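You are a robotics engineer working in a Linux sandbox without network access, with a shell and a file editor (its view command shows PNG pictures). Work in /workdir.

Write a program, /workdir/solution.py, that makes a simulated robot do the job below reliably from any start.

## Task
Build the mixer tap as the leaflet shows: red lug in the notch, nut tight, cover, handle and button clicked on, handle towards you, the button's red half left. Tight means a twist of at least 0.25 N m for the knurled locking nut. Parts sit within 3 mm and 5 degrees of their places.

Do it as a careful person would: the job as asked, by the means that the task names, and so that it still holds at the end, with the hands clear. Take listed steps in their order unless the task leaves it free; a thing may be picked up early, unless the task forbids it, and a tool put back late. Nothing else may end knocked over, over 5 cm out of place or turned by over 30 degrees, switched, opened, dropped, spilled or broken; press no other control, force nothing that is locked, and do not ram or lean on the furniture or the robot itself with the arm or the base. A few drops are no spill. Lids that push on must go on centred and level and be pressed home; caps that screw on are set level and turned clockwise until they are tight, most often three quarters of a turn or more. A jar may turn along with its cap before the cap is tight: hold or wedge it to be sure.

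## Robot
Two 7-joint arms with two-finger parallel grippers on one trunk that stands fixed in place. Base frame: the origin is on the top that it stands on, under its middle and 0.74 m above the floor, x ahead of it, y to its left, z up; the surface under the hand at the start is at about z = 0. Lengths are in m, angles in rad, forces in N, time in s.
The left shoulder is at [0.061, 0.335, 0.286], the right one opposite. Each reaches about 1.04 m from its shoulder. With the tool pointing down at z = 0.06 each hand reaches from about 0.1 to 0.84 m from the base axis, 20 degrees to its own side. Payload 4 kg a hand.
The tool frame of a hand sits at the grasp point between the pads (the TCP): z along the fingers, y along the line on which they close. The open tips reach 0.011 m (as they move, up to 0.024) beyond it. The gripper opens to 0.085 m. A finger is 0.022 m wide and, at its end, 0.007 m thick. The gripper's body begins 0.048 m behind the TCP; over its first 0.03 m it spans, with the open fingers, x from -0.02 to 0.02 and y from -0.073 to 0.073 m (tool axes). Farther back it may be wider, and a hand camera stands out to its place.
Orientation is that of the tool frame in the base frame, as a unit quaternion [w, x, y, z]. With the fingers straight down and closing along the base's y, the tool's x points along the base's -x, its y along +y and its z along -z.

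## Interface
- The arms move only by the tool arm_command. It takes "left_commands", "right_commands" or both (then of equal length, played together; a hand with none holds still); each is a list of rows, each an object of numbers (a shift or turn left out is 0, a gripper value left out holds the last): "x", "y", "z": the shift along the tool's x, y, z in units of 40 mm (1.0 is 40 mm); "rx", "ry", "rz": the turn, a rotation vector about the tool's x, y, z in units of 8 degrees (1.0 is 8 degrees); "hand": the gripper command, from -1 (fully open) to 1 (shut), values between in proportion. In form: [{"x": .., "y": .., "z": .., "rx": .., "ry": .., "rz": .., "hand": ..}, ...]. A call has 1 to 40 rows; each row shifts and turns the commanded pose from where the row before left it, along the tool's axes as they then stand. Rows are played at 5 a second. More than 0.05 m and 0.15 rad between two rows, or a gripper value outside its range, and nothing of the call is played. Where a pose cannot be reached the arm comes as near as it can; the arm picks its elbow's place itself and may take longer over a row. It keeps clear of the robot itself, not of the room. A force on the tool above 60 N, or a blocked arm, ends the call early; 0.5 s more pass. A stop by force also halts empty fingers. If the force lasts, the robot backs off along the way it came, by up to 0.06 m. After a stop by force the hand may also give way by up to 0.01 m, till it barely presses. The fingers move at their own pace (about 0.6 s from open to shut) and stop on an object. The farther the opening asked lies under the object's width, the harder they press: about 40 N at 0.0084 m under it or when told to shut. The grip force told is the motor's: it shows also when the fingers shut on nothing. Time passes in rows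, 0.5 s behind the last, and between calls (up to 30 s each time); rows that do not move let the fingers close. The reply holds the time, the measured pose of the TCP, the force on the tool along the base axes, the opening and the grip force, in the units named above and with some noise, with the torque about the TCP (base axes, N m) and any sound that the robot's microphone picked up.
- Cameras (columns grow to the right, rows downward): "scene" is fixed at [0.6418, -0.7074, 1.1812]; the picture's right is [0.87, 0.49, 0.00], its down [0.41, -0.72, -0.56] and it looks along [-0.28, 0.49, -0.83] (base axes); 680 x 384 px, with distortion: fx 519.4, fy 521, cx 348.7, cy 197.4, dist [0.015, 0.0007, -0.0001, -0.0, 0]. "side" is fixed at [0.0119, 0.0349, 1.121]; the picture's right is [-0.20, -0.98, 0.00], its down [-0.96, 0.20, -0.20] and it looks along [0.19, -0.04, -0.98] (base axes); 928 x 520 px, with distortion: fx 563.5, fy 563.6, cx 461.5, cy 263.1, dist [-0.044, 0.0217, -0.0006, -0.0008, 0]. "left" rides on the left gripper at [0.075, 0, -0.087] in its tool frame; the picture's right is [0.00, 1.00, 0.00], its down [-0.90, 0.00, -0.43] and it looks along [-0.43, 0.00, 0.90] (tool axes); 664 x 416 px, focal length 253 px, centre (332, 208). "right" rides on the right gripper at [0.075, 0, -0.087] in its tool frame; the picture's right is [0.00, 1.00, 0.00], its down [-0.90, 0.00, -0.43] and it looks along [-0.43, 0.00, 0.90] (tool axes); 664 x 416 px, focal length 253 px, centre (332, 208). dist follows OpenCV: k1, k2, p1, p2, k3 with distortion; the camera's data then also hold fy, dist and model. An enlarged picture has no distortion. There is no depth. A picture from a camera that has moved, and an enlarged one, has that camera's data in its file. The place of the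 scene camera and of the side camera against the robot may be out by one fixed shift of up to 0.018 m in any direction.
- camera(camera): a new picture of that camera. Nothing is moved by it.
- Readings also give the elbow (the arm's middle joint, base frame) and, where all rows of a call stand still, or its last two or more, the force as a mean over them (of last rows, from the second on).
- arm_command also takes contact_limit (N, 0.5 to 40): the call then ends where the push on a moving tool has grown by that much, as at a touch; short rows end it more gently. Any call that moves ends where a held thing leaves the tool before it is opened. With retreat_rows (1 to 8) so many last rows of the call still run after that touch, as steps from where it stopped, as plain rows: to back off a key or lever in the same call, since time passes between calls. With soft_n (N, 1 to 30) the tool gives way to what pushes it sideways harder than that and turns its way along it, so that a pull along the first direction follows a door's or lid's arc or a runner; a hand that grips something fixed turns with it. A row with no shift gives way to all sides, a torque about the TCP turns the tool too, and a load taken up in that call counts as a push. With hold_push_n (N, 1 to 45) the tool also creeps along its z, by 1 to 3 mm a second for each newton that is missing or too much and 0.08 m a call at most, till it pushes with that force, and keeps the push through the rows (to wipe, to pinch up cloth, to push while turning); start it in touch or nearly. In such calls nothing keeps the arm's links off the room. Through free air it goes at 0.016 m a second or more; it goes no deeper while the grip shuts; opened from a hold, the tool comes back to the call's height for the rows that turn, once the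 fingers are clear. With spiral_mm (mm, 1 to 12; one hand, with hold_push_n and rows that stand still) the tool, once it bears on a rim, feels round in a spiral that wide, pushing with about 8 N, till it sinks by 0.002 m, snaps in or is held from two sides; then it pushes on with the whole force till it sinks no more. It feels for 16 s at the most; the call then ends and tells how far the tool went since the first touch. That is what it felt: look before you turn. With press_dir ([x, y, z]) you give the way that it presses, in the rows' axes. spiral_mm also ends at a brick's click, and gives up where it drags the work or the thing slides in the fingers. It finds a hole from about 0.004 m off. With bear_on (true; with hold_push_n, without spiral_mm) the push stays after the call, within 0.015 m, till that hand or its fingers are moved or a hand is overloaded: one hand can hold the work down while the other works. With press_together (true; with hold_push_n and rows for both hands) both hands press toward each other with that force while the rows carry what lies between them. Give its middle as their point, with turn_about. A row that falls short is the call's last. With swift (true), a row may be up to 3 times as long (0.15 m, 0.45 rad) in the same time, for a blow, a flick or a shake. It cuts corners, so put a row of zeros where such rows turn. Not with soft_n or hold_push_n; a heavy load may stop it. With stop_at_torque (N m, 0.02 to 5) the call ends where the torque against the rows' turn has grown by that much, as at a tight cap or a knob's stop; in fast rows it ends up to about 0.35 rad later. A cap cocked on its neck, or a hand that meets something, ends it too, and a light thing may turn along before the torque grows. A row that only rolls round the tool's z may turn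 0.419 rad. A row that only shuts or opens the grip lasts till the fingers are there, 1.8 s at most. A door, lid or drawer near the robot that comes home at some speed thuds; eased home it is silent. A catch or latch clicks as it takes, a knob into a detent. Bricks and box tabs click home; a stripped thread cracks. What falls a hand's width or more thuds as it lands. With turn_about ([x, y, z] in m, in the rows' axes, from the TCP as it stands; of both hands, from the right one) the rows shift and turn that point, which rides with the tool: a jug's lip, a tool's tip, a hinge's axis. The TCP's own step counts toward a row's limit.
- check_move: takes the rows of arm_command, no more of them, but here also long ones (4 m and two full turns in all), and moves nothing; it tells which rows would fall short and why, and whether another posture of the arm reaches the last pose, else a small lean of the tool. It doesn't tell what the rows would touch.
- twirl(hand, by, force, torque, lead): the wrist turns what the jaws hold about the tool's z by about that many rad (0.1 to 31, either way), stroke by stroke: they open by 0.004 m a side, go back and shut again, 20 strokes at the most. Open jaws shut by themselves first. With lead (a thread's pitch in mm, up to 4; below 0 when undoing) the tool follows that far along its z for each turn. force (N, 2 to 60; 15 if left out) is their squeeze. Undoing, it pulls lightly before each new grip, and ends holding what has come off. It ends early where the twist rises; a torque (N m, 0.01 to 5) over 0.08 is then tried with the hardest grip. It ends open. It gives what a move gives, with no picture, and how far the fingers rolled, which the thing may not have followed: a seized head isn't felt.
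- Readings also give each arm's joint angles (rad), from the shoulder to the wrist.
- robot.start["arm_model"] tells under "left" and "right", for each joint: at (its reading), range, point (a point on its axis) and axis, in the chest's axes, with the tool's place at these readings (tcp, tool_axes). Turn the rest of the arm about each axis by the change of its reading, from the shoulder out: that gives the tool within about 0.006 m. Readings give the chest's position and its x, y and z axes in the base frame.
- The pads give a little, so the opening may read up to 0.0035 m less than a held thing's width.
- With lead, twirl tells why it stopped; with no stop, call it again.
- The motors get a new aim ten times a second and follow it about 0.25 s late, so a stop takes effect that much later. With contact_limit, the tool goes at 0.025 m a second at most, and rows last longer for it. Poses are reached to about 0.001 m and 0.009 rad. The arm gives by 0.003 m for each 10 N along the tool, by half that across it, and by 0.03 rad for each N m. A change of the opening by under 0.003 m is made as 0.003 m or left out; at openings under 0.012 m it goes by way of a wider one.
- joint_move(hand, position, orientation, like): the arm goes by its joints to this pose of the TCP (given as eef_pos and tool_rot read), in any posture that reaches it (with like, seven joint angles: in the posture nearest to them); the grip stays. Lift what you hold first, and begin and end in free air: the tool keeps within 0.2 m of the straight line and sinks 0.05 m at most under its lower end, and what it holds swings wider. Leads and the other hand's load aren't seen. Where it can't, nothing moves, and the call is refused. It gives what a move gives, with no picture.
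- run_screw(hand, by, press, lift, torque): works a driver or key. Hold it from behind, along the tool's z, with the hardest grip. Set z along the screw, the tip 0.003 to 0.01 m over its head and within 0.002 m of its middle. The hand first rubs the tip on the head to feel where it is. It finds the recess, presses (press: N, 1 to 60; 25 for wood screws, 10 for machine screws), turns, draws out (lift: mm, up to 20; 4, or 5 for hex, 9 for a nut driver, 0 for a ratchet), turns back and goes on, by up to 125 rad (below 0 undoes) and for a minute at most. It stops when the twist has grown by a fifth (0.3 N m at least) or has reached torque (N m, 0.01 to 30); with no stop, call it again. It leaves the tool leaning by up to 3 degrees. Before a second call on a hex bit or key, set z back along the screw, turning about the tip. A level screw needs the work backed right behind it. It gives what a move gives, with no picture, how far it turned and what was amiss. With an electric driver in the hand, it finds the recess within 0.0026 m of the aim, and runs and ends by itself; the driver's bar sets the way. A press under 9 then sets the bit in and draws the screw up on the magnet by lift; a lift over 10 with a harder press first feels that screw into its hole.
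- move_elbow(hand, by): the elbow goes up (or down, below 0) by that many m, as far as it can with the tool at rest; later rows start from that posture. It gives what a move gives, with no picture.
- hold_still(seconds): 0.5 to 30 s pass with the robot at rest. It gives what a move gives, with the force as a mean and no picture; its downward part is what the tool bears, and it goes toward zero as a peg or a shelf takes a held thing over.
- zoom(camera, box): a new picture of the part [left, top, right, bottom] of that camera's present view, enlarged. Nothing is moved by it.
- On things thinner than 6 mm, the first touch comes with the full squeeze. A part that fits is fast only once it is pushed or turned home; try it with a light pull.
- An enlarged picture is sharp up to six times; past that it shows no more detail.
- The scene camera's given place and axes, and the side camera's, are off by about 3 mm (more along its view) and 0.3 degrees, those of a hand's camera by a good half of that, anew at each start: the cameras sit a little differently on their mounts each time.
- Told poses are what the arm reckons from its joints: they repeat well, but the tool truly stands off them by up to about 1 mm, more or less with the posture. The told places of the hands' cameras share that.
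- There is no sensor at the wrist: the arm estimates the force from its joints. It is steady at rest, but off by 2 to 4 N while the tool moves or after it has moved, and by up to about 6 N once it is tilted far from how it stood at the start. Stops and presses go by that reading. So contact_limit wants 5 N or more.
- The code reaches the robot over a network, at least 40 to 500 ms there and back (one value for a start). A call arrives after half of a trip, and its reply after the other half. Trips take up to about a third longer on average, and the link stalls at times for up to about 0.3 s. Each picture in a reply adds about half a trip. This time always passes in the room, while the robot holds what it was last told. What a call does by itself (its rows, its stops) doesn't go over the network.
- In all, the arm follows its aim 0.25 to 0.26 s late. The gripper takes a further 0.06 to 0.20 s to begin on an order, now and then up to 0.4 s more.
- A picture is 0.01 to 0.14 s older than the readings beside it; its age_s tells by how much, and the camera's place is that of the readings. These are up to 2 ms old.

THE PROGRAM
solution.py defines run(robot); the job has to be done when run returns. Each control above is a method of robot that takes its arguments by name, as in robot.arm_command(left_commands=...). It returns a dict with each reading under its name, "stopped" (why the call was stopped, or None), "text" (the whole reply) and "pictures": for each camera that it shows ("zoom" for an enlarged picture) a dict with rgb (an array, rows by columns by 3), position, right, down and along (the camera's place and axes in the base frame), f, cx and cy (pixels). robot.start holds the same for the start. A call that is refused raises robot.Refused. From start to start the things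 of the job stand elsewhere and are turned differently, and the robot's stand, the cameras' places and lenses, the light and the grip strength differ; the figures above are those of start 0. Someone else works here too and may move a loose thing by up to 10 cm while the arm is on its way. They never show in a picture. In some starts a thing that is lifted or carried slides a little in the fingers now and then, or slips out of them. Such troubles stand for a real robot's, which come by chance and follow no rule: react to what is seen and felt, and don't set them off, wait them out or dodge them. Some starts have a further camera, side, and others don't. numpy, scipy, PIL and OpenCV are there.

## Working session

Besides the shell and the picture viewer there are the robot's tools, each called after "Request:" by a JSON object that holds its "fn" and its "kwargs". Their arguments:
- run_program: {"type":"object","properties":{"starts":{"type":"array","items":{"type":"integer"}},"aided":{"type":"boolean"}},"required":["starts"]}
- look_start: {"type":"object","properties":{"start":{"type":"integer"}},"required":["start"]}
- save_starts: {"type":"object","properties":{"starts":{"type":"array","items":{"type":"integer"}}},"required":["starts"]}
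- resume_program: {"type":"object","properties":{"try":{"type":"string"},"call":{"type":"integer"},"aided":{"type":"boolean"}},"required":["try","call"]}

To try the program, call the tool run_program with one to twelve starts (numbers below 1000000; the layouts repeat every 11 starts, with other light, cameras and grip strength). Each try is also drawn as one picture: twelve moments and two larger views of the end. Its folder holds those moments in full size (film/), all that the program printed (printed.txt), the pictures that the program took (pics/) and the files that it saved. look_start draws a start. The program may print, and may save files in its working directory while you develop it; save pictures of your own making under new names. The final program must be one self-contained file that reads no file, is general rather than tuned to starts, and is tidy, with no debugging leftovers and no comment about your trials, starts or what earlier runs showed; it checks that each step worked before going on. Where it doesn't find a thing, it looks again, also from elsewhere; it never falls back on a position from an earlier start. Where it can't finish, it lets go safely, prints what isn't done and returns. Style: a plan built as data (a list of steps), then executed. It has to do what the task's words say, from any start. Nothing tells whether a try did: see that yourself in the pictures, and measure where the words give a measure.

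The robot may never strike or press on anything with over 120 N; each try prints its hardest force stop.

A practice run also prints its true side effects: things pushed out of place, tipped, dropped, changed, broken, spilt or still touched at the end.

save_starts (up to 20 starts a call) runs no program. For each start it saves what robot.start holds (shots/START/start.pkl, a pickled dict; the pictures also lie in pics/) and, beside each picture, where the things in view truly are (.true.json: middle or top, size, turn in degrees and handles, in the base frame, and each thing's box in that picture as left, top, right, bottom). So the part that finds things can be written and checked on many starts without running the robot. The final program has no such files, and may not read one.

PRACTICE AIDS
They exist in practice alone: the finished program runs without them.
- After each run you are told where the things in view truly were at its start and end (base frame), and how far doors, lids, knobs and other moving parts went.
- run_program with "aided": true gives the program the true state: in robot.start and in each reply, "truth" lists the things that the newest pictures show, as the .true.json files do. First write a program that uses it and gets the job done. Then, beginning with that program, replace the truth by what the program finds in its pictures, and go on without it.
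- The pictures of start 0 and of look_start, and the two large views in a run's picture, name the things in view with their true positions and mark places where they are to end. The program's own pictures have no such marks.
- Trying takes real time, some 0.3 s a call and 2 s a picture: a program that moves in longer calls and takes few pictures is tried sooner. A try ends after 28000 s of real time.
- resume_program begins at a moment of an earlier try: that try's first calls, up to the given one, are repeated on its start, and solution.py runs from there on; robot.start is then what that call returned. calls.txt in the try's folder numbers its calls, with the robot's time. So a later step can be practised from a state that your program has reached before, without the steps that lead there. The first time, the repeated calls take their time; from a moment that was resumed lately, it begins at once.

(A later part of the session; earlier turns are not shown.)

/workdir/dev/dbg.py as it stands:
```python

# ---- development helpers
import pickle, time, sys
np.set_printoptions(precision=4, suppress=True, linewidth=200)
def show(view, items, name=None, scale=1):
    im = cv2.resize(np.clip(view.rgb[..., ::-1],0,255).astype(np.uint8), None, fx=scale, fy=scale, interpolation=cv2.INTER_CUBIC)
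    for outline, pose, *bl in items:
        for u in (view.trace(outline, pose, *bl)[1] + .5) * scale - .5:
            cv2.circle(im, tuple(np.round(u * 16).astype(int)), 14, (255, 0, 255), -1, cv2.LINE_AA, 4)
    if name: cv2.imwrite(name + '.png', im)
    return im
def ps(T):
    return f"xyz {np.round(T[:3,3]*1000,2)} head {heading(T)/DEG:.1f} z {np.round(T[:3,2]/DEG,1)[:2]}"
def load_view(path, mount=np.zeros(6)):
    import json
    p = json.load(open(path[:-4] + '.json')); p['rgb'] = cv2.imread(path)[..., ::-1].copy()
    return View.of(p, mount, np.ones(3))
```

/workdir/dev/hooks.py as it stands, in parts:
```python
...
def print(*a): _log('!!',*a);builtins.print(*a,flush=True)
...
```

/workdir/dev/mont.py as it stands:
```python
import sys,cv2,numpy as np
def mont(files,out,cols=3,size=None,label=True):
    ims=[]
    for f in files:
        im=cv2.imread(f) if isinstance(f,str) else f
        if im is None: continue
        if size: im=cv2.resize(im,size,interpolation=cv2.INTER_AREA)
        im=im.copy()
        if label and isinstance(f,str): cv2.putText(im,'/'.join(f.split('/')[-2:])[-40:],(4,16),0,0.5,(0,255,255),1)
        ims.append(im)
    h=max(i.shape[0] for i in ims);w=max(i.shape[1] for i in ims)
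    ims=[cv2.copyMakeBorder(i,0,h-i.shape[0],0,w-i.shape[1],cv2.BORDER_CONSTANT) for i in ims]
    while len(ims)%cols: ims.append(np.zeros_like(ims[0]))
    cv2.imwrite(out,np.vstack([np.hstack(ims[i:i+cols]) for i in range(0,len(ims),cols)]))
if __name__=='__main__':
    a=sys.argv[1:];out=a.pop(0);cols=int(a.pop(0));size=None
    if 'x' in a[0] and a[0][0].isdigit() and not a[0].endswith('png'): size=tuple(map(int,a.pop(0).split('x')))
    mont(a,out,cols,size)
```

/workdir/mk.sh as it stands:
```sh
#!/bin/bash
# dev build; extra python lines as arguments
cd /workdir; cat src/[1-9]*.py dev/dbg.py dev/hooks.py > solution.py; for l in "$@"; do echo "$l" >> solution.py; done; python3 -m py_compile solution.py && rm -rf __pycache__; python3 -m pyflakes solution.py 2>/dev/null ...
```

Request:
{"fn": "run_program", "kwargs": {"starts": [111,121,122,128,139]}}

```text
start 111: the program ran to its end; ended at 852 s after 423 calls; force stops 0; side effects: none; picture: runs/074_start111/film.png
truly, at the start (base frame, m): base gasket middle [0.168, 0.331, 0.016], turned -85.0 degrees; plinth ring middle [0.076, 0.202, 0.007], turned -134.0 degrees; slide ring middle [0.175, 0.245, 0.016], turned -85.0 degrees; swivel spout middle [0.372, -0.063, 0.025], turned -178.0 degrees; slide ring middle [0.183, 0.16, 0.016], turned -85.0 degrees; valve cartridge middle [0.252, 0.268, 0.036], turned -156.0 degrees; knurled locking nut middle [0.305, 0.116, 0.008], turned -144.0 degrees; dome cover middle [0.296, -0.397, 0.012], turned -138.0 degrees; tap handle middle [0.18, -0.289, 0.017], turned 110.0 degrees; hot and cold button middle [0.416, -0.338, 0.006], turned -84.0 degrees; mixer tap leaflet middle [0.543, -0.056, 0.133], turned -98.0 degrees; tap carton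 middle [0.58, 0.42, 0.035], turned -86.0 degrees; ring rest middle [0.175, 0.245, 0.007], turned -85.0 degrees
truly, at the end (base frame, m): base gasket middle [0.206, -0.05, 0.032], turned -24.0 degrees; plinth ring middle [0.205, -0.049, 0.041], turned 112.0 degrees; slide ring middle [0.204, -0.05, 0.104], turned -38.0 degrees; swivel spout middle [0.127, -0.05, 0.087], turned -91.0 degrees; slide ring middle [0.205, -0.05, 0.049], turned -60.0 degrees; valve cartridge middle [0.203, -0.05, 0.116], turned -91.0 degrees; knurled locking nut middle [0.205, -0.05, 0.115], turned 170.0 degrees; dome cover middle [0.205, -0.05, 0.12], turned -62.0 degrees; tap handle middle [0.17, -0.051, 0.153], turned -89.0 degrees; hot and cold button middle [0.204, -0.05, 0.164], turned -90.0 degrees; ring rest middle [0.178, 0.247, 0.007], turned -83.0 degrees; mixer tap leaflet middle [0.543, -0.056, 0.133], turned -98.0 degrees; prop block middle [0.175, -0.373, 0.017], turned -90.0 degrees
spout on: the part slipped out of the fingers
The tap is built.

start 121: the program ran to its end; ended at 776 s after 467 calls; force stops 0; side effects: none; picture: runs/074_start121/film.png
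truly, at the start (base frame, m): base gasket middle [0.299, 0.277, 0.016], turned -103.0 degrees; plinth ring middle [0.454, 0.182, 0.007], turned -124.0 degrees; slide ring middle [0.281, 0.193, 0.016], turned -103.0 degrees; swivel spout middle [0.135, -0.094, 0.025], turned 175.0 degrees; slide ring middle [0.262, 0.109, 0.016], turned -103.0 degrees; valve cartridge middle [0.385, -0.094, 0.036], turned 128.0 degrees; knurled locking nut middle [0.179, 0.221, 0.008], turned -7.0 degrees; dome cover middle [0.334, -0.371, 0.012], turned 140.0 degrees; tap handle middle [0.205, -0.274, 0.017], turned 72.0 degrees; hot and cold button middle [0.342, -0.294, 0.006], turned -140.0 degrees; mixer tap leaflet middle [0.596, -0.151, 0.133], turned -97.0 degrees; ring rest middle [0.281, 0.193, 0.007], turned -103.0 degrees; tap carton middle [0.63, 0.37, 0.035], turned -86.0 degrees
truly, at the end (base frame, m): base gasket middle [0.255, -0.1, 0.032], turned -52.0 degrees; plinth ring middle [0.255, -0.1, 0.041], turned 145.0 degrees; slide ring middle [0.254, -0.101, 0.105], turned -124.0 degrees; swivel spout middle [0.177, -0.1, 0.086], turned -90.0 degrees; slide ring middle [0.255, -0.101, 0.049], turned -92.0 degrees; valve cartridge middle [0.254, -0.099, 0.116], turned -90.0 degrees; knurled locking nut middle [0.255, -0.1, 0.115], turned -39.0 degrees; dome cover middle [0.255, -0.1, 0.12], turned -161.0 degrees; tap handle middle [0.221, -0.099, 0.153], turned -90.0 degrees; hot and cold button middle [0.255, -0.099, 0.164], turned -90.0 degrees; prop block middle [0.225, -0.423, 0.017], turned -90.0 degrees; mixer tap leaflet middle [0.596, -0.151, 0.133], turned -97.0 degrees; ring rest middle [0.281, 0.193, 0.007], turned -103.0 degrees
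cartridge in, its red lug in the notch: the part slipped out of the fingers
handle clicked on, towards the robot: the part slipped out of the fingers
The tap is built.

start 122: the program ran to its end; ended at 688 s after 411 calls; force stops 0; side effects: none; picture: runs/074_start122/film.png
truly, at the start (base frame, m): base gasket middle [0.168, 0.331, 0.016], turned -85.0 degrees; plinth ring middle [0.076, 0.201, 0.007], turned -134.0 degrees; slide ring middle [0.175, 0.245, 0.016], turned -85.0 degrees; swivel spout middle [0.372, -0.063, 0.025], turned -178.0 degrees; slide ring middle [0.183, 0.16, 0.016], turned -85.0 degrees; valve cartridge middle [0.252, 0.268, 0.036], turned -156.0 degrees; knurled locking nut middle [0.305, 0.115, 0.008], turned -144.0 degrees; dome cover middle [0.295, -0.397, 0.012], turned -138.0 degrees; tap handle middle [0.18, -0.289, 0.017], turned 110.0 degrees; hot and cold button middle [0.416, -0.338, 0.006], turned -84.0 degrees; mixer tap leaflet middle [0.543, -0.056, 0.133], turned -98.0 degrees; tap carton middle [0.58, 0.42, 0.035], turned -86.0 degrees; ring rest middle [0.175, 0.245, 0.007], turned -85.0 degrees
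truly, at the end (base frame, m): base gasket middle [0.206, -0.05, 0.032], turned -27.0 degrees; plinth ring middle [0.205, -0.049, 0.041], turned 106.0 degrees; slide ring middle [0.206, -0.049, 0.049], turned 14.0 degrees; swivel spout middle [0.127, -0.05, 0.086], turned -90.0 degrees; slide ring middle [0.205, -0.05, 0.105], turned -105.0 degrees; valve cartridge middle [0.204, -0.05, 0.116], turned -91.0 degrees; knurled locking nut middle [0.205, -0.05, 0.115], turned -148.0 degrees; dome cover middle [0.205, -0.05, 0.12], turned -62.0 degrees; tap handle middle [0.171, -0.051, 0.153], turned -88.0 degrees; hot and cold button middle [0.205, -0.05, 0.164], turned -90.0 degrees; mixer tap leaflet middle [0.543, -0.056, 0.133], turned -98.0 degrees; ring rest middle [0.174, 0.244, 0.007], turned -83.0 degrees; prop block middle [0.175, -0.373, 0.017], turned -90.0 degrees
The tap is built.

start 128: the program ran to its end; ended at 756 s after 377 calls; force stops 0; side effects: none; picture: runs/074_start128/film.png
truly, at the start (base frame, m): base gasket middle [0.404, 0.308, 0.016], turned -118.0 degrees; plinth ring middle [0.132, 0.243, 0.007], turned 76.0 degrees; slide ring middle [0.364, 0.232, 0.016], turned -118.0 degrees; swivel spout middle [-0.072, 0.119, 0.025], turned -33.0 degrees; slide ring middle [0.324, 0.156, 0.016], turned -118.0 degrees; valve cartridge middle [0.446, 0.14, 0.036], turned 169.0 degrees; knurled locking nut middle [0.329, 0.354, 0.008], turned -90.0 degrees; dome cover middle [0.071, -0.191, 0.012], turned -142.0 degrees; tap handle middle [0.238, -0.029, 0.017], turned 165.0 degrees; hot and cold button middle [0.098, -0.09, 0.006], turned 118.0 degrees; mixer tap leaflet middle [0.424, -0.089, 0.133], turned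 -136.0 degrees; ring rest middle [0.364, 0.232, 0.007], turned -118.0 degrees
truly, at the end (base frame, m): base gasket middle [0.18, 0.102, 0.032], turned 154.0 degrees; plinth ring middle [0.18, 0.102, 0.041], turned 44.0 degrees; slide ring middle [0.181, 0.102, 0.049], turned -74.0 degrees; swivel spout middle [0.127, 0.159, 0.087], turned -137.0 degrees; slide ring middle [0.18, 0.104, 0.105], turned -165.0 degrees; valve cartridge middle [0.179, 0.103, 0.116], turned -134.0 degrees; knurled locking nut middle [0.18, 0.102, 0.115], turned -145.0 degrees; dome cover middle [0.18, 0.102, 0.12], turned -21.0 degrees; tap handle middle [0.156, 0.126, 0.153], turned -135.0 degrees; hot and cold button middle [0.18, 0.102, 0.164], turned -135.0 degrees; ring rest middle [0.366, 0.233, 0.007], turned -119.0 degrees; mixer tap leaflet middle [0.424, -0.089, 0.133], turned -136.0 degrees; hose carton middle [0.12, -0.502, 0.025], turned -140.0 degrees; prop block middle [-0.069, -0.105, 0.017], turned -135.0 degrees
The tap is built.

start 139: the program ran to its end; ended at 759 s after 405 calls; force stops 0; side effects: none; picture: runs/074_start139/film.png
truly, at the start (base frame, m): base gasket middle [0.404, 0.308, 0.016], turned -118.0 degrees; plinth ring middle [0.132, 0.243, 0.007], turned 76.0 degrees; slide ring middle [0.364, 0.232, 0.016], turned -118.0 degrees; swivel spout middle [-0.072, 0.119, 0.025], turned -33.0 degrees; slide ring middle [0.324, 0.156, 0.016], turned -118.0 degrees; valve cartridge middle [0.446, 0.14, 0.036], turned 169.0 degrees; knurled locking nut middle [0.329, 0.354, 0.008], turned -90.0 degrees; dome cover middle [0.071, -0.191, 0.012], turned -142.0 degrees; tap handle middle [0.238, -0.029, 0.017], turned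 165.0 degrees; hot and cold button middle [0.098, -0.09, 0.006], turned 118.0 degrees; mixer tap leaflet middle [0.424, -0.089, 0.133], turned -136.0 degrees; ring rest middle [0.364, 0.232, 0.007], turned -118.0 degrees
truly, at the end (base frame, m): base gasket middle [0.18, 0.103, 0.032], turned 144.0 degrees; plinth ring middle [0.18, 0.102, 0.041], turned 46.0 degrees; slide ring middle [0.18, 0.102, 0.049], turned -73.0 degrees; swivel spout middle [0.125, 0.158, 0.086], turned -135.0 degrees; slide ring middle [0.181, 0.103, 0.105], turned -75.0 degrees; valve cartridge middle [0.179, 0.103, 0.116], turned -135.0 degrees; knurled locking nut middle [0.18, 0.102, 0.115], turned -160.0 degrees; dome cover middle [0.18, 0.102, 0.12], turned -22.0 degrees; tap handle middle [0.156, 0.127, 0.153], turned -136.0 degrees; hot and cold button middle [0.18, 0.102, 0.164], turned -135.0 degrees; ring rest middle [0.365, 0.233, 0.007], turned -119.0 degrees; mixer tap leaflet middle [0.424, -0.089, 0.133], turned -136.0 degrees; hose carton middle [0.12, -0.502, 0.025], turned -140.0 degrees; prop block middle [-0.069, -0.105, 0.017], turned -135.0 degrees
The tap is built.
```

```bash
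cd /workdir && sed -n 463,480p runs/073_start111/calls.txt; cat > solution.py <<'E'
def run(robot):
    print(robot.start.get("text"))
    for c in ("left","right"):
        r=robot.camera(camera=c)
    print(r["text"])
E
```

```text
463 968.9 s zoom
464 970.5 s arm_command
465 970.8 s zoom
466 972.6 s arm_command
467 974.0 s arm_command
468 975.8 s arm_command
469 977.4 s arm_command
470 980.1 s joint_move
471 980.4 s check_move
472 984.6 s arm_command
473 985.6 s arm_command
474 985.9 s zoom
475 986.9 s check_move
476 991.0 s arm_command
477 992.0 s arm_command
478 992.2 s zoom
479 993.8 s check_move
480 997.8 s arm_command
```

Request:
{"fn": "resume_program", "kwargs": {"try": "073_start111", "call": 473}}

```text
start 111: the program ran to its end; ended at 987 s after 2 calls; force stops 0; side effects: mt button is still touched; picture: runs/075_start111/film.png
truly, at the start (base frame, m): base gasket middle [0.168, 0.331, 0.016], turned -85.0 degrees; plinth ring middle [0.076, 0.202, 0.007], turned -134.0 degrees; slide ring middle [0.175, 0.245, 0.016], turned -85.0 degrees; swivel spout middle [0.372, -0.063, 0.025], turned -178.0 degrees; slide ring middle [0.183, 0.16, 0.016], turned -85.0 degrees; valve cartridge middle [0.252, 0.268, 0.036], turned -156.0 degrees; knurled locking nut middle [0.305, 0.116, 0.008], turned -144.0 degrees; dome cover middle [0.296, -0.397, 0.012], turned -138.0 degrees; tap handle middle [0.18, -0.289, 0.017], turned 110.0 degrees; hot and cold button middle [0.416, -0.338, 0.006], turned -84.0 degrees; mixer tap leaflet middle [0.543, -0.056, 0.133], turned -98.0 degrees; tap carton middle [0.58, 0.42, 0.035], turned -86.0 degrees; ring rest middle [0.175, 0.245, 0.007], turned -85.0 degrees
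truly, at the end (base frame, m): base gasket middle [0.205, -0.051, 0.032], turned -31.0 degrees; plinth ring middle [0.205, -0.05, 0.041], turned -120.0 degrees; slide ring middle [0.206, -0.05, 0.105], turned 0.0 degrees; swivel spout middle [0.127, -0.052, 0.086], turned -89.0 degrees; slide ring middle [0.205, -0.05, 0.049], turned -60.0 degrees; valve cartridge middle [0.203, -0.05, 0.116], turned -89.0 degrees; dome cover middle [0.205, -0.05, 0.12], turned -62.0 degrees; tap handle middle [0.17, -0.051, 0.153], turned -89.0 degrees; hot and cold button middle [0.205, -0.05, 0.229], turned -105.0 degrees; mixer tap leaflet middle [0.543, -0.056, 0.133], turned -98.0 degrees; ring rest middle [0.176, 0.244, 0.007], turned -84.0 degrees; prop block middle [0.175, -0.373, 0.017], turned -90.0 degrees
time_s: 985.6
left_eef_pos: [0.0196, 0.1034, 0.3698]
left_tool_rot: [0.002, -0.301, 0.954, 0.0]
left_force: [0.2, 0.6, 1.4]
left_wrist_torque: [0.04, 0.21, -0.09]
left_gripper_width: 0.0848
left_finger_force: 0.0
left_joint angles: [1.686, -0.197, -0.045, 1.827, -0.005, 1.513, 0.801]
left_elbow: [0.0751, 0.412, 0.698]
right_eef_pos: [0.2053, -0.0501, 0.2067]
right_tool_rot: [-0.003, 0.992, -0.128, -0.002]
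right_force: [0.7, -0.5, 1.2]
right_wrist_torque: [0.09, 0.07, -0.04]
right_gripper_width: 0.018
right_finger_force: 30.6
right_joint angles: [0.911, 0.152, -0.195, 2.053, 0.03, 0.935, -1.375]
right_elbow: [0.103, -0.2838, 0.7019]
right joints allow a turn about the tool's z of: [1.745, -5.934]
chest position: [-0.0001, -0.0001, 0.2859]
chest axes: [[1.0, 0.0, 0.0], [0.0, 1.0, 0.0], [0.0, 0.0, 1.0]]
taken
```

```bash
cd /workdir && ./mk.sh; cat runs/07[24]_start*/log.txt runs/06[46]_start*/log.txt | grep -oE "heard: [^;]*" | sed 's/[0-9.]\+/N/g' | cut -c1-70 | sort | uniq -c | sort -rn | head -20; grep -h twirl runs/074_start*/log.txt | cut -c1-330 | head -6; df -h /workdir | tail -1
```

```text
     40 heard: snap stopped in row N (right hand): TOUCH
     36 heard: snap stopped in row N (left hand): TOUCH
     18 heard: snap
      3 heard: thud stopped in row N (right hand): the held thing left the too
      1 heard: thud stopped in row N (left hand): the held thing left the tool
      1 heard: thud
      1 heard: snap stopped in row N (right hand): it sank and bears again, or
      1 heard: snap stopped in row N (left hand): it sank and bears again, or 
   #298 t577 r twirl0 {'by': 15, 'lead': 1.5, 'torque': 0.45} p[204.5 -50.1 129.8] F[-0.1 -0.7  1.6] w73.6 fingers rolled: 14.992 strokes: 6
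   #299 t634 r twirl0 {'by': 15, 'lead': 1.5, 'torque': 0.45} p[204.9 -50.4 126.8] F[-0.5 -0.6  1. ] w73.6 fingers rolled: 10.297 strokes: 6 stopped: the twist at the wrist rose to the torque asked for
   #291 t457 r twirl0 {'by': 15, 'lead': 1.5, 'torque': 0.45} p[ 255.3 -100.9  130.5] F[-1.7 -1.8 -2.4] w73.9 fingers rolled: 14.992 strokes: 6
   #292 t514 r twirl0 {'by': 15, 'lead': 1.5, 'torque': 0.45} p[ 255.6 -100.6  128.1] F[ 0.8  2.2 -0.8] w73.6 fingers rolled: 10.297 strokes: 6 stopped: the twist at the wrist rose to the torque asked for
   #271 t436 r twirl0 {'by': 15, 'lead': 1.5, 'torque': 0.45} p[204.9 -49.6 130.6] F[-1.  -1.5  0.4] w74.1 fingers rolled: 14.992 strokes: 6
   #272 t504 r twirl0 {'by': 15, 'lead': 1.5, 'torque': 0.45} p[205.  -50.  129.2] F[-0.4 -0.6  1.7] w73.6 fingers rolled: 10.263 strokes: 6 stopped: the twist at the wrist rose to the torque asked for
/dev/vda        252G   23G   60G  28% /
```

Request:
{"fn": "run_program", "kwargs": {"starts": [200,201,202,203,204,205,206,207,208]}}

```text
start 200: the program ran to its end; ended at 757 s after 430 calls; force stops 0; side effects: none; picture: runs/076_start200/film.png
truly, at the start (base frame, m): base gasket middle [0.237, 0.341, 0.016], turned -94.0 degrees; plinth ring middle [0.321, 0.293, 0.007], turned -143.0 degrees; slide ring middle [0.231, 0.255, 0.016], turned -94.0 degrees; swivel spout middle [0.105, -0.189, 0.025], turned -102.0 degrees; slide ring middle [0.224, 0.17, 0.016], turned -94.0 degrees; valve cartridge middle [0.136, -0.012, 0.036], turned -70.0 degrees; knurled locking nut middle [0.013, 0.151, 0.008], turned -5.0 degrees; dome cover middle [0.329, -0.289, 0.012], turned 167.0 degrees; tap handle middle [0.337, -0.177, 0.017], turned 97.0 degrees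; hot and cold button middle [0.4, -0.307, 0.006], turned 163.0 degrees; mixer tap leaflet middle [0.518, 0.094, 0.133], turned -85.0 degrees; ring rest middle [0.231, 0.255, 0.007], turned -94.0 degrees; tap carton middle [0.63, 0.47, 0.035], turned -86.0 degrees
truly, at the end (base frame, m): base gasket middle [0.255, 0.0, 0.032], turned -59.0 degrees; plinth ring middle [0.255, 0.001, 0.041], turned -111.0 degrees; slide ring middle [0.256, 0.0, 0.05], turned -75.0 degrees; swivel spout middle [0.177, 0.0, 0.086], turned -89.0 degrees; slide ring middle [0.255, 0.0, 0.105], turned -90.0 degrees; valve cartridge middle [0.254, 0.0, 0.116], turned -91.0 degrees; knurled locking nut middle [0.255, 0.0, 0.115], turned -43.0 degrees; dome cover middle [0.255, 0.0, 0.12], turned -141.0 degrees; tap handle middle [0.221, -0.001, 0.153], turned -89.0 degrees; hot and cold button middle [0.255, 0.0, 0.164], turned -90.0 degrees; mixer tap leaflet middle [0.518, 0.094, 0.133], turned -85.0 degrees; ring rest middle [0.234, 0.257, 0.007], turned -93.0 degrees; prop block middle [0.225, -0.323, 0.017], turned -90.0 degrees
cartridge in, its red lug in the notch: the part slipped out of the fingers
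The tap is built.

start 201: the program ran to its end; ended at 936 s after 498 calls; force stops 0; side effects: none; picture: runs/076_start201/film.png
truly, at the start (base frame, m): base gasket middle [0.139, 0.23, 0.016], turned -74.0 degrees; plinth ring middle [0.397, 0.176, 0.007], turned -11.0 degrees; slide ring middle [0.163, 0.148, 0.016], turned -74.0 degrees; swivel spout middle [0.17, -0.101, 0.036], turned 37.0 degrees; slide ring middle [0.187, 0.065, 0.016], turned -74.0 degrees; valve cartridge middle [0.366, -0.124, 0.036], turned 90.0 degrees; knurled locking nut middle [0.433, 0.277, 0.008], turned 148.0 degrees; dome cover middle [0.415, -0.37, 0.012], turned -163.0 degrees; tap handle middle [0.293, -0.286, 0.017], turned -90.0 degrees; hot and cold button middle [0.393, -0.281, 0.006], turned 3.0 degrees; mixer tap leaflet middle [0.572, -0.181, 0.133], turned -91.0 degrees; tap carton middle [0.63, 0.37, 0.035], turned -86.0 degrees
truly, at the end (base frame, m): base gasket middle [0.255, -0.1, 0.032], turned -42.0 degrees; plinth ring middle [0.255, -0.1, 0.041], turned -70.0 degrees; slide ring middle [0.254, -0.1, 0.105], turned -3.0 degrees; swivel spout middle [0.177, -0.1, 0.086], turned -90.0 degrees; slide ring middle [0.255, -0.101, 0.049], turned -81.0 degrees; valve cartridge middle [0.253, -0.101, 0.116], turned -90.0 degrees; knurled locking nut middle [0.255, -0.1, 0.115], turned 65.0 degrees; dome cover middle [0.255, -0.1, 0.12], turned -58.0 degrees; tap handle middle [0.221, -0.1, 0.153], turned -90.0 degrees; hot and cold button middle [0.255, -0.101, 0.164], turned -90.0 degrees; mixer tap leaflet middle [0.572, -0.181, 0.133], turned -91.0 degrees; ring rest middle [0.163, 0.148, 0.007], turned -73.0 degrees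; prop block middle [0.225, -0.423, 0.017], turned -90.0 degrees
nut tight: the part slipped out of the fingers
handle clicked on, towards the robot: the part slipped out of the fingers
The tap is built.

start 202: the program ran to its end; ended at 686 s after 429 calls; force stops 0; side effects: none; picture: runs/076_start202/film.png
truly, at the start (base frame, m): base gasket middle [0.201, 0.278, 0.016], turned -93.0 degrees; plinth ring middle [-0.029, 0.094, 0.007], turned -91.0 degrees; slide ring middle [0.195, 0.192, 0.016], turned -93.0 degrees; swivel spout middle [0.263, -0.058, 0.037], turned -156.0 degrees; slide ring middle [0.19, 0.106, 0.016], turned -93.0 degrees; valve cartridge middle [0.248, 0.391, 0.036], turned 154.0 degrees; knurled locking nut middle [0.403, 0.224, 0.008], turned 101.0 degrees; dome cover middle [0.354, -0.421, 0.012], turned 2.0 degrees; tap handle middle [0.21, -0.241, 0.017], turned 87.0 degrees; hot and cold button middle [0.285, -0.325, 0.006], turned -10.0 degrees; mixer tap leaflet middle [0.51, -0.047, 0.133], turned -86.0 degrees; tap carton middle [0.58, 0.42, 0.035], turned -86.0 degrees; ring rest middle [0.195, 0.192, 0.007], turned -93.0 degrees
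truly, at the end (base frame, m): base gasket middle [0.205, -0.05, 0.032], turned -31.0 degrees; plinth ring middle [0.204, -0.05, 0.041], turned -122.0 degrees; slide ring middle [0.205, -0.049, 0.049], turned -152.0 degrees; swivel spout middle [0.127, -0.049, 0.086], turned -91.0 degrees; slide ring middle [0.204, -0.049, 0.105], turned -180.0 degrees; valve cartridge middle [0.203, -0.051, 0.116], turned -90.0 degrees; knurled locking nut middle [0.205, -0.05, 0.115], turned 56.0 degrees; dome cover middle [0.205, -0.05, 0.12], turned 92.0 degrees; tap handle middle [0.171, -0.05, 0.153], turned -90.0 degrees; hot and cold button middle [0.205, -0.051, 0.164], turned -90.0 degrees; prop block middle [0.175, -0.373, 0.017], turned -90.0 degrees; mixer tap leaflet middle [0.51, -0.047, 0.133], turned -86.0 degrees; ring rest middle [0.199, 0.193, 0.007], turned -93.0 degrees
button clicked on, red half left: the button isn't clear to see in the fingers
button clicked on, red half left: the button isn't clear to see in the fingers
The tap is built.

start 203: the program ran to its end; ended at 681 s after 365 calls; force stops 0; side effects: none; picture: runs/076_start203/film.png
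truly, at the start (base frame, m): base gasket middle [0.225, 0.331, 0.016], turned -90.0 degrees; plinth ring middle [0.122, 0.163, 0.007], turned -150.0 degrees; slide ring middle [0.225, 0.245, 0.016], turned -90.0 degrees; swivel spout middle [0.088, -0.219, 0.025], turned -104.0 degrees; slide ring middle [0.225, 0.159, 0.016], turned -90.0 degrees; valve cartridge middle [0.473, 0.393, 0.036], turned 137.0 degrees; knurled locking nut middle [0.322, 0.16, 0.008], turned -77.0 degrees; dome cover middle [0.316, -0.38, 0.012], turned -51.0 degrees; tap handle middle [0.37, -0.1, 0.017], turned -78.0 degrees; hot and cold button middle [0.351, -0.183, 0.006], turned -51.0 degrees; mixer tap leaflet middle [0.564, 0.075, 0.133], turned -86.0 degrees; tap carton middle [0.63, 0.47, 0.035], turned -86.0 degrees; ring rest middle [0.225, 0.245, 0.007], turned -90.0 degrees
truly, at the end (base frame, m): base gasket middle [0.255, -0.001, 0.032], turned -56.0 degrees; plinth ring middle [0.255, -0.001, 0.041], turned -149.0 degrees; slide ring middle [0.256, 0.0, 0.05], turned -133.0 degrees; swivel spout middle [0.177, -0.001, 0.086], turned -90.0 degrees; slide ring middle [0.255, 0.001, 0.105], turned -86.0 degrees; valve cartridge middle [0.253, 0.001, 0.116], turned -90.0 degrees; knurled locking nut middle [0.255, 0.0, 0.115], turned -117.0 degrees; dome cover middle [0.255, 0.0, 0.12], turned -35.0 degrees; tap handle middle [0.22, 0.0, 0.153], turned -90.0 degrees; hot and cold button middle [0.255, 0.001, 0.164], turned -90.0 degrees; mixer tap leaflet middle [0.564, 0.075, 0.133], turned -86.0 degrees; ring rest middle [0.224, 0.245, 0.007], turned -89.0 degrees; prop block middle [0.225, -0.323, 0.017], turned -90.0 degrees
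The tap is built.

start 204: the program ran to its end; ended at 857 s after 457 calls; force stops 0; side effects: none; picture: runs/076_start204/film.png
truly, at the start (base frame, m): base gasket middle [0.169, 0.175, 0.016], turned -112.0 degrees; plinth ring middle [0.399, -0.036, 0.007], turned 57.0 degrees; slide ring middle [0.137, 0.095, 0.016], turned -112.0 degrees; swivel spout middle [0.177, -0.188, 0.036], turned 171.0 degrees; slide ring middle [0.105, 0.015, 0.016], turned -112.0 degrees; valve cartridge middle [0.025, 0.22, 0.036], turned 59.0 degrees; knurled locking nut middle [0.364, 0.298, 0.008], turned -145.0 degrees; dome cover middle [0.434, -0.34, 0.012], turned 90.0 degrees; tap handle middle [0.317, -0.245, 0.017], turned 87.0 degrees; hot and cold button middle [0.366, -0.141, 0.006], turned 46.0 degrees; tap carton middle [0.63, 0.42, 0.035], turned -86.0 degrees; mixer tap leaflet middle [0.588, 0.049, 0.133], turned -87.0 degrees
truly, at the end (base frame, m): base gasket middle [0.255, -0.05, 0.032], turned -65.0 degrees; plinth ring middle [0.255, -0.05, 0.041], turned 101.0 degrees; slide ring middle [0.256, -0.05, 0.05], turned -162.0 degrees; swivel spout middle [0.177, -0.05, 0.086], turned -90.0 degrees; slide ring middle [0.254, -0.05, 0.105], turned 180.0 degrees; valve cartridge middle [0.254, -0.049, 0.116], turned -90.0 degrees; knurled locking nut middle [0.255, -0.05, 0.115], turned -178.0 degrees; dome cover middle [0.255, -0.05, 0.12], turned 121.0 degrees; tap handle middle [0.221, -0.05, 0.153], turned -89.0 degrees; hot and cold button middle [0.256, -0.049, 0.164], turned -90.0 degrees; ring rest middle [0.136, 0.095, 0.007], turned -113.0 degrees; mixer tap leaflet middle [0.588, 0.049, 0.133], turned -87.0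 degrees; prop block middle [0.225, -0.373, 0.017], turned -90.0 degrees
gasket on the body: the part slipped out of the fingers
The tap is built.

start 205: the program ran to its end; ended at 746 s after 452 calls; force stops 0; side effects: none; picture: runs/076_start205/film.png
truly, at the start (base frame, m): base gasket middle [0.404, 0.308, 0.016], turned -118.0 degrees; plinth ring middle [0.132, 0.243, 0.007], turned 76.0 degrees; slide ring middle [0.364, 0.232, 0.016], turned -118.0 degrees; swivel spout middle [-0.072, 0.119, 0.025], turned -33.0 degrees; slide ring middle [0.324, 0.156, 0.016], turned -118.0 degrees; valve cartridge middle [0.446, 0.14, 0.036], turned 169.0 degrees; knurled locking nut middle [0.329, 0.354, 0.008], turned -90.0 degrees; dome cover middle [0.071, -0.191, 0.012], turned -142.0 degrees; tap handle middle [0.238, -0.029, 0.017], turned 165.0 degrees; hot and cold button middle [0.098, -0.09, 0.006], turned 118.0 degrees; mixer tap leaflet middle [0.424, -0.089, 0.133], turned -136.0 degrees; ring rest middle [0.364, 0.232, 0.007], turned -118.0 degrees
truly, at the end (base frame, m): base gasket middle [0.181, 0.102, 0.032], turned 177.0 degrees; plinth ring middle [0.18, 0.103, 0.041], turned 46.0 degrees; slide ring middle [0.18, 0.102, 0.049], turned -136.0 degrees; swivel spout middle [0.126, 0.158, 0.087], turned -136.0 degrees; slide ring middle [0.18, 0.103, 0.105], turned 168.0 degrees; valve cartridge middle [0.18, 0.104, 0.116], turned -135.0 degrees; knurled locking nut middle [0.18, 0.102, 0.115], turned -172.0 degrees; dome cover middle [0.18, 0.102, 0.12], turned -21.0 degrees; tap handle middle [0.156, 0.127, 0.153], turned -135.0 degrees; hot and cold button middle [0.181, 0.103, 0.164], turned -134.0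 degrees; ring rest middle [0.363, 0.232, 0.007], turned -118.0 degrees; mixer tap leaflet middle [0.424, -0.089, 0.133], turned -136.0 degrees; hose carton middle [0.12, -0.502, 0.025], turned -140.0 degrees; prop block middle [-0.069, -0.105, 0.017], turned -135.0 degrees
gasket on the body: the gasket isn't clear to see in the fingers
gasket on the body: the gasket isn't clear to see in the fingers
The tap is built.

start 206: the program ran to its end; ended at 731 s after 387 calls; force stops 0; side effects: none; picture: runs/076_start206/film.png
truly, at the start (base frame, m): base gasket middle [0.214, 0.234, 0.016], turned -91.0 degrees; plinth ring middle [0.412, 0.079, 0.007], turned 0.0 degrees; slide ring middle [0.213, 0.148, 0.016], turned -91.0 degrees; swivel spout middle [0.082, -0.157, 0.025], turned -178.0 degrees; slide ring middle [0.212, 0.062, 0.016], turned -91.0 degrees; valve cartridge middle [0.294, 0.062, 0.036], turned 72.0 degrees; knurled locking nut middle [0.147, -0.017, 0.008], turned 103.0 degrees; dome cover middle [0.278, -0.322, 0.012], turned -118.0 degrees; tap handle middle [0.344, -0.195, 0.017], turned -155.0 degrees; hot and cold button middle [0.417, -0.357, 0.006], turned -107.0 degrees; mixer tap leaflet middle [0.588, -0.048, 0.133], turned -82.0 degrees; ring rest middle [0.213, 0.148, 0.007], turned -91.0 degrees; tap carton middle [0.63, 0.37, 0.035], turned -86.0 degrees
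truly, at the end (base frame, m): base gasket middle [0.255, -0.101, 0.032], turned -51.0 degrees; plinth ring middle [0.255, -0.1, 0.041], turned -60.0 degrees; slide ring middle [0.254, -0.1, 0.105], turned -149.0 degrees; swivel spout middle [0.177, -0.1, 0.086], turned -90.0 degrees; slide ring middle [0.254, -0.1, 0.049], turned -134.0 degrees; valve cartridge middle [0.253, -0.099, 0.116], turned -91.0 degrees; knurled locking nut middle [0.255, -0.1, 0.115], turned 60.0 degrees; dome cover middle [0.255, -0.1, 0.12], turned -148.0 degrees; tap handle middle [0.22, -0.1, 0.153], turned -89.0 degrees; hot and cold button middle [0.254, -0.099, 0.164], turned -90.0 degrees; ring rest middle [0.217, 0.149, 0.007], turned -90.0 degrees; mixer tap leaflet middle [0.588, -0.048, 0.133], turned -82.0 degrees; prop block middle [0.225, -0.423, 0.017], turned -90.0 degrees
The tap is built.

start 207: the program ran to its end; ended at 825 s after 409 calls; force stops 0; side effects: none; picture: runs/076_start207/film.png
truly, at the start (base frame, m): base gasket middle [0.17, 0.272, 0.016], turned -77.0 degrees; plinth ring middle [0.115, -0.091, 0.007], turned -124.0 degrees; slide ring middle [0.189, 0.188, 0.016], turned -77.0 degrees; swivel spout middle [0.222, -0.285, 0.025], turned 15.0 degrees; slide ring middle [0.208, 0.104, 0.016], turned -77.0 degrees; valve cartridge middle [0.107, 0.022, 0.036], turned -150.0 degrees; knurled locking nut middle [0.317, 0.183, 0.008], turned 71.0 degrees; dome cover middle [0.411, -0.333, 0.012], turned -119.0 degrees; tap handle middle [0.312, -0.291, 0.017], turned 2.0 degrees; hot and cold button middle [0.367, -0.241, 0.006], turned -15.0 degrees; mixer tap leaflet middle [0.503, -0.03, 0.133], turned -87.0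 degrees; ring rest middle [0.189, 0.188, 0.007], turned -77.0 degrees; tap carton middle [0.63, 0.37, 0.035], turned -86.0 degrees
truly, at the end (base frame, m): base gasket middle [0.255, -0.1, 0.032], turned -51.0 degrees; plinth ring middle [0.255, -0.099, 0.041], turned -61.0 degrees; slide ring middle [0.256, -0.1, 0.049], turned -61.0 degrees; swivel spout middle [0.177, -0.099, 0.086], turned -90.0 degrees; slide ring middle [0.254, -0.099, 0.105], turned 122.0 degrees; valve cartridge middle [0.253, -0.1, 0.116], turned -90.0 degrees; knurled locking nut middle [0.255, -0.1, 0.115], turned 21.0 degrees; dome cover middle [0.255, -0.1, 0.12], turned -14.0 degrees; tap handle middle [0.22, -0.1, 0.153], turned -89.0 degrees; hot and cold button middle [0.255, -0.1, 0.164], turned -90.0 degrees; mixer tap leaflet middle [0.503, -0.03, 0.133], turned -87.0 degrees; ring rest middle [0.19, 0.186, 0.007], turned -77.0 degrees; prop block middle [0.225, -0.423, 0.017], turned -90.0 degrees
The tap is built.

start 208: the program ran to its end; ended at 896 s after 465 calls; force stops 0; side effects: none; picture: runs/076_start208/film.png
truly, at the start (base frame, m): base gasket middle [0.255, 0.562, 0.016], turned -59.0 degrees; plinth ring middle [0.407, 0.288, 0.007], turned 74.0 degrees; slide ring middle [0.3, 0.489, 0.016], turned -59.0 degrees; swivel spout middle [0.195, 0.16, 0.036], turned 25.0 degrees; slide ring middle [0.345, 0.416, 0.016], turned -59.0 degrees; valve cartridge middle [0.074, 0.448, 0.036], turned -72.0 degrees; knurled locking nut middle [0.051, 0.224, 0.008], turned 114.0 degrees; dome cover middle [0.289, 0.01, 0.012], turned 171.0 degrees; tap handle middle [0.391, 0.168, 0.017], turned 129.0 degrees; hot and cold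 button middle [0.419, 0.073, 0.006], turned -150.0 degrees; ring rest middle [0.3, 0.489, 0.007], turned -59.0 degrees; prop block middle [0.225, -0.123, 0.017], turned -90.0 degrees; mixer tap leaflet middle [0.566, 0.233, 0.133], turned -91.0 degrees
truly, at the end (base frame, m): base gasket middle [0.255, 0.2, 0.032], turned 132.0 degrees; plinth ring middle [0.254, 0.2, 0.041], turned 87.0 degrees; slide ring middle [0.254, 0.2, 0.105], turned 70.0 degrees; swivel spout middle [0.177, 0.2, 0.086], turned -90.0 degrees; slide ring middle [0.255, 0.2, 0.049], turned -61.0 degrees; valve cartridge middle [0.253, 0.2, 0.116], turned -90.0 degrees; knurled locking nut middle [0.255, 0.2, 0.115], turned 40.0 degrees; dome cover middle [0.255, 0.2, 0.12], turned 143.0 degrees; tap handle middle [0.22, 0.2, 0.153], turned -90.0 degrees; hot and cold button middle [0.254, 0.2, 0.164], turned -89.0 degrees; mixer tap leaflet middle [0.566, 0.233, 0.133], turned -91.0 degrees; ring rest middle [0.299, 0.489, 0.007], turned -59.0 degrees; prop block middle [0.225, -0.123, 0.017], turned -90.0 degrees
gasket on the body: the gasket sits 80 mm high and 0 degrees round
The tap is built.
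```

```bash
cd /workdir && awk '/^=== 14/,/^=== 15/' runs/076_start202/log.txt | cut -c1-190 | head -60; echo ------; awk '/^=== 3/,/^=== 4/' runs/076_start205/log.txt | cut -c1-170 | grep -E "f0|!!|set down|TOUCH" | head -30; echo -----; awk '/^=== 3/,/^=== 4/' runs/076_start208/log.txt | cut -c1-190 | tail -n +17 | grep -E "f0|!!|set down|contact|inspect"
```

```text
=== 14 button clicked on, red half left (call 351, t 585, real 386)
   #352 t587 l arm_c3  p[206.5 -49.  289.9] F[ 0.2 -2.1  0.6] w84.9 
   #354 t591 l joint0  p[ 268.  -277.3  290. ] F[-0.9 -0.7  1.4] w84.9 
  take left cost 0.81 yaw 68 lean 0 swivel 0.00
   #356 t593 l arm_c1 [0.15] p[ 268.5 -277.7  290.1] F[-0.9 -1.2  0.4] w36.0 
   #357 t595 l arm_c6  p[ 284.7 -324.9   95.6] F[-1.  -1.5  0. ] w36.0 
    f060_lying_button q 1.03 xyz [ 286.48 -324.39   -0.34] head 170.0 z [-0.  0.] | d [ 2.   0.8 -0.3] 3.0deg
   #359 t596 l arm_c3  p[ 286.4 -323.7   39.2] F[-1.2 -0.7  1.2] w36.0 
    f061_still_button q 0.89 d [-0.1 -0.5 -0.4]
   #361 t598 l arm_c4 {'contact_limit': 6} p[ 286.2 -324.6   24.8] F[ 0.1 -2.1  0. ] w36.0 
   #362 t599 l arm_c1 [0.81] p[ 286.1 -324.3   25.6] F[-0.3 -1.7  0.5] w20.1 
   #363 t601 l arm_c5  p[ 286.4 -324.6   61.2] F[-0.1 -1.8  0.7] w20.1 
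   #365 t605 l arm_c17  p[206.5 -49.1 207.9] F[-2.1 -2.   1.1] w17.7 
  carried, tcp z 0.208 yaw -15 lean 0
   #366 t606 l arm_c1  p[206.5 -49.5 207.4] F[-2.5 -1.7  0.9] w17.7 
    f062_gripped_button q 0.29 xyz [196.14 -54.41 178.25] head 99.5 z [-2.6  0.7] | d [-10.3  -4.5  -3.2] 9.9deg
!! button clicked on, red half left: the button isn't clear to see in the fingers
   #369 t610 l arm_c16  p[206.6 -49.4 207.4] F[-2.6 -1.7  0.9] w17.7 
  carried, tcp z 0.208 yaw -15 lean 0
   #370 t611 l arm_c1  p[206.6 -49.4 207.4] F[-2.5 -1.6  0.9] w17.7 
    f063_gripped_button q 0.29 xyz [196.47 -54.79 180.52] head 99.6 z [-2.3  0.6] | d [-10.1  -5.   -0.9] 9.9deg
!! button clicked on, red half left: the button isn't clear to see in the fingers
  set down at tilt 0 from 0
   #372 t614 r joint0  p[ 190.4 -439.   369.8] F[ 0.5 -4.5  0.7] w85.2 
   #374 t618 l arm_c16  p[  56.1 -170.3  116.3] F[-1.5 -0.9  2. ] w17.7 
  carried, tcp z 0.117 yaw -15 lean 0
   #375 t619 l arm_c3  p[  56.6 -170.3   49.5] F[ 0.3 -1.   1.3] w17.7 
   #376 t622 l arm_c14 {'contact_limit': 6} p[  56.8 -170.    22.3] F[-0.1 -2.2  2.2] w17.7 
   #377 t624 l arm_c1 [0.15] p[  56.8 -170.1   22.6] F[ 0.2 -0.7  3. ] w35.7 
   #378 t626 l arm_c6  p[  56.7 -169.7   71.9] F[-1.2 -1.  -0.6] w35.7 
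   #379 t629 l arm_c9  p[  57.  -161.1  289. ] F[-0.5  0.  -1. ] w35.7 
   #381 t630 l joint0  p[  55.8 -160.3  290.3] F[-1.5 -0.8 -0.4] w35.7 
  take left cost 0.18 yaw -15 lean 0 swivel 0.00
   #383 t632 l arm_c1 [0.15] p[  55.8 -160.3  290. ] F[-1.5 -0.8 -0.5] w35.7 
   #384 t633 l arm_c6  p[  56.2 -169.7   95.8] F[-2.2 -1.1  0.1] w35.7 
    f064_lying_button q 0.65 xyz [  56.98 -164.82   -0.06] head 75.2 z [-0. -0.] | d [ 0.4  5.  -0.1] 14.8deg
   #386 t636 l arm_c8  p[  56.3 -159.3  290.6] F[-1.7 -0.5  1.8] w35.7 
   #388 t638 l joint0  p[  57.  -159.8  289.8] F[ 0.2 -0.8  0.8] w35.7 
  take left cost 0.18 yaw -30 lean 0 swivel 0.00
   #390 t639 l arm_c1 [0.15] p[  56.9 -159.8  289.9] F[ 0.3 -0.8  0.8] w35.7 
   #391 t640 l arm_c6  p[  57.2 -164.8   95.6] F[-0.5 -0.9  2.5] w35.7 
    f065_lying_button q 0.70 xyz [  56.83 -165.03   -0.13] head 75.3 z [-0. -0.] | d [-0.2 -0.2 -0.1] 0.1deg
   #393 t642 l arm_c3  p[  56.8 -164.7   39.5] F[-0.7 -1.7  0.4] w35.7 
    f066_still_button q 0.89 d [ 0.  -0.1 -0. ]
   #395 t644 l arm_c4 {'contact_limit': 6} p[  56.9 -165.7   25.6] F[-0.2 -0.4  1.5] w35.7 
   #396 t645 l arm_c1 [0.81] p[  56.9 -165.6   25.4] F[-0.1 -0.3  1.6] w20.1 
   #397 t646 l arm_c5  p[  56.9 -165.    61. ] F[-0.9 -0.3 -0.1] w20.1 
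   #399 t651 l arm_c17  p[206.5 -49.7 207.9] F[-3.2 -2.2  0. ] w20.1 
  carried, tcp z 0.208 yaw -15 lean 0
   #400 t652 l arm_c1  p[206.4 -50.1 207.6] F[-3.3 -2.2  0. ] w20.1 
    f067_gripped_button q 0.74 xyz [206.16 -49.08 181.73] head 89.6 z [-0.5  0.3] | d [-0.   0.5 -0.3] 0.6deg
   #402 t653 l arm_c1  p[206.8 -50.7 196.6] F[-0.6  0.   0.2] w20.1 
   #403 t654 l arm_c1  p[206.7 -50.7 196.1] F[-0.6  0.   0.2] w20.1 
   #404 t656 l arm_c8 {'contact_limit': 7} p[206.8 -51.1 183.2] F[-0.7 -2.6 -1.2] w20.1 heard: snap stopped in row 8 (left hand): TOUCH
  lower to 155.3 -> 157.6
   #405 t658 l arm_c1 [0.15] p[206.9 -51.1 183.6] F[-1.8 -1.5 -0.1] w35.7 
   #406 t659 l arm_c2  p[207.3 -51.2 219.7] F[-1.4 -0.9  0.3] w35.7 
   #407 t660 l arm_c1 [-1.0] p[207.2 -51.4 219.5] F[-1.6 -0.6  0.2] w85.2 
    f068_seated_button q 0.85 xyz [206.06 -49.75 155.99] head 90.6 z [ 0.4 -0.2] | d [-0.7 -0.1 -1.1] 0.7deg
  inspect button -1.1 mm 0.6 deg
------
    f011_lying_gasket q 0.00 xyz [399.07 297.9    0.06] head -117.0 z [0. 0.] | d [-6.5 -4.4  0.2] 0.0deg
    f012_lying_gasket q 0.84 xyz [403.33 308.31  13.99] head -120.0 z [0. 0.] | d [-2.3  6.   0.2] 3.0deg
    f013_still_gasket q 0.74 d [-0.2 -0.1 -0.3]
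   #79 t108 l arm_c6 {'contact_limit': 6} p[428.5 306.5  40.4] F[-0.2  1.3  2.8] w16.8 stopped in row 6 (left hand): TOUCH
    f014_gripped_gasket q 0.24 xyz [179.13 106.46 138.74] head 165.3 z [-0.  -0.3] | d [1.6 1.4 4.2] 0.2deg
!! gasket on the body: the gasket isn't clear to see in the fingers
    f015_gripped_gasket q 0.29 xyz [181.34 102.6  135.94] head 162.9 z [-4.2 -3.9] | d [ 3.5 -1.2  1.5] 6.0deg
!! gasket on the body: the gasket isn't clear to see in the fingers
  set down at tilt 0 from 0
   #95 t135 l arm_c14 {'contact_limit': 6} p[278.  231.1  27.2] F[-1.   0.1  2.7] w6.1 stopped in row 14 (left hand): TOUCH
    f016_lying_gasket q 0.91 xyz [272.51 256.12  -0.  ] head -180.0 z [0. 0.] | d [ 4.7  2.4 -0.1] 0.0deg
    f017_lying_gasket q 0.00 xyz [284.02 249.89  13.92] head -177.0 z [-0.  0.] | d [16.2 -3.9 -0.1] 3.0deg
    f018_still_gasket q 0.81 d [-0.2  0.3  0.1]
   #107 t149 l arm_c6 {'contact_limit': 6} p[270.9 231.3  26.6] F[ 0.7 -0.9  2. ] w16.8 stopped in row 6 (left hand): TOUCH
    f019_gripped_gasket q 0.71 xyz [179.48 105.66 135.65] head -164.9 z [ 0.8 -0.1] | d [0.7 1.4 0.5] 0.7deg
    f020_seated_gasket q 0.73 xyz [179.17 103.36  29.82] head 135.5 z [-0.1  0.1] | d [ 0.2 -0.6 -0.1] 0.3deg
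-----
    f014_gripped_gasket q 0.76 xyz [261.21 193.67 133.09] head -29.5 z [-0.7  1.9] | d [ 7.3 -3.7 -0.3] 2.5deg
    f015_gripped_gasket q 0.78 xyz [255.57 197.87 122.4 ] head -29.8 z [-0.1  0.1] | d [-0.1 -0.  -0.4] 0.3deg
   #104 t174 l arm_c7 {'contact_limit': 6} p[245.8 174.9 144.3] F[-0.7  0.2  2.2] w5.9 
    f016_seated_gasket q 0.89 xyz [255.14 198.64 110.26] head 178.9 z [-13.1  -9.4] | d [-0.3  0.3 80.2] 16.4deg
  inspect gasket 80.2 mm 0.0 deg
   #117 t196 r arm_c40 {'contact_limit': 15} p[255.5 201.4 139.5] F[ 2.5 -0.7  0.8] w45.1 stopped in row 14 (right hand): TOUCH
    f017_seated_gasket q 0.87 xyz [255.48 201.27 109.8 ] head 179.3 z [-13.   -7.8] | d [ 0.2  0.5 80. ] 15.4deg
  inspect gasket 80.0 mm 0.0 deg
    f018_seated_gasket q 0.82 xyz [255.53 200.91 109.6 ] head 178.2 z [-13.5  -7.8] | d [ 0.3  0.1 79.8] 15.8deg
  inspect gasket 79.8 mm 0.0 deg
!! gasket on the body: the gasket sits 80 mm high and 0 degrees round
    f019_seated_gasket q 0.82 xyz [255.6  200.89 109.58] head 178.3 z [-13.5  -7.8] | d [ 0.4  0.1 79.8] 15.8deg
  inspect gasket 79.8 mm 0.0 deg
   #138 t231 r arm_c40 {'contact_limit': 15} p[255.5 200.8  91. ] F[ 0.6 -0.5 -0.8] w45.1 
    f020_seated_gasket q 0.90 xyz [256.02 200.03  29.14] head -179.8 z [ 0.2 -0. ] | d [ 0.8 -0.8 -0.7] 0.2deg
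  inspect gasket -0.7 mm 0.0 deg
```

```bash
cd /workdir && python3 dev/mont.py my/m.png 3 runs/076_start205/f014_gripped_gasket.jpg runs/076_start205/f015_gripped_gasket.jpg runs/076_start205/f019_gripped_gasket.jpg runs/076_start202/f062_gripped_button.jpg runs/076_start208/f016_seated_gasket.jpg runs/076_start208/f019_seated_gasket.jpg; awk '/^=== 3/,/^=== 4/' runs/076_start205/log.txt | cut -c1-150 | sed -n 11,22p
```

```text
   #80 t109 l arm_c1 [1.0] p[428.6 306.5  40.5] F[0.1 1.2 2.1] w6.1 
   #81 t110 l arm_c5  p[427.6 306.5  75.9] F[ 0.1  0.6 -1. ] w6.1 
   #82 t112 r arm_c2  p[182.5  98.6 290.8] F[-0.2  1.4  0.7] w85.3 
   #83 t114 r joint0  p[  99.7 -104.3  370. ] F[-0.9  0.6  0.8] w85.3 
   #85 t118 l arm_c17  p[182.1  79.8 160.9] F[ 0.1 -0.2  1.1] w6.1 
  carried, tcp z 0.162 yaw 0 lean 24
   #86 t119 l arm_c1  p[182.5  80.1 161. ] F[0.4 0.3 1. ] w6.1 
    f014_gripped_gasket q 0.24 xyz [179.13 106.46 138.74] head 165.3 z [-0.  -0.3] | d [1.6 1.4 4.2] 0.2deg
!! gasket on the body: the gasket isn't clear to see in the fingers
   #89 t124 l arm_c16  p[182.5  78.9 160.8] F[-0.4  1.   0.6] w6.1 
  carried, tcp z 0.162 yaw 0 lean 24
   #90 t125 l arm_c1  p[182.5  78.8 160.9] F[-0.7  1.   0.8] w6.1 
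```

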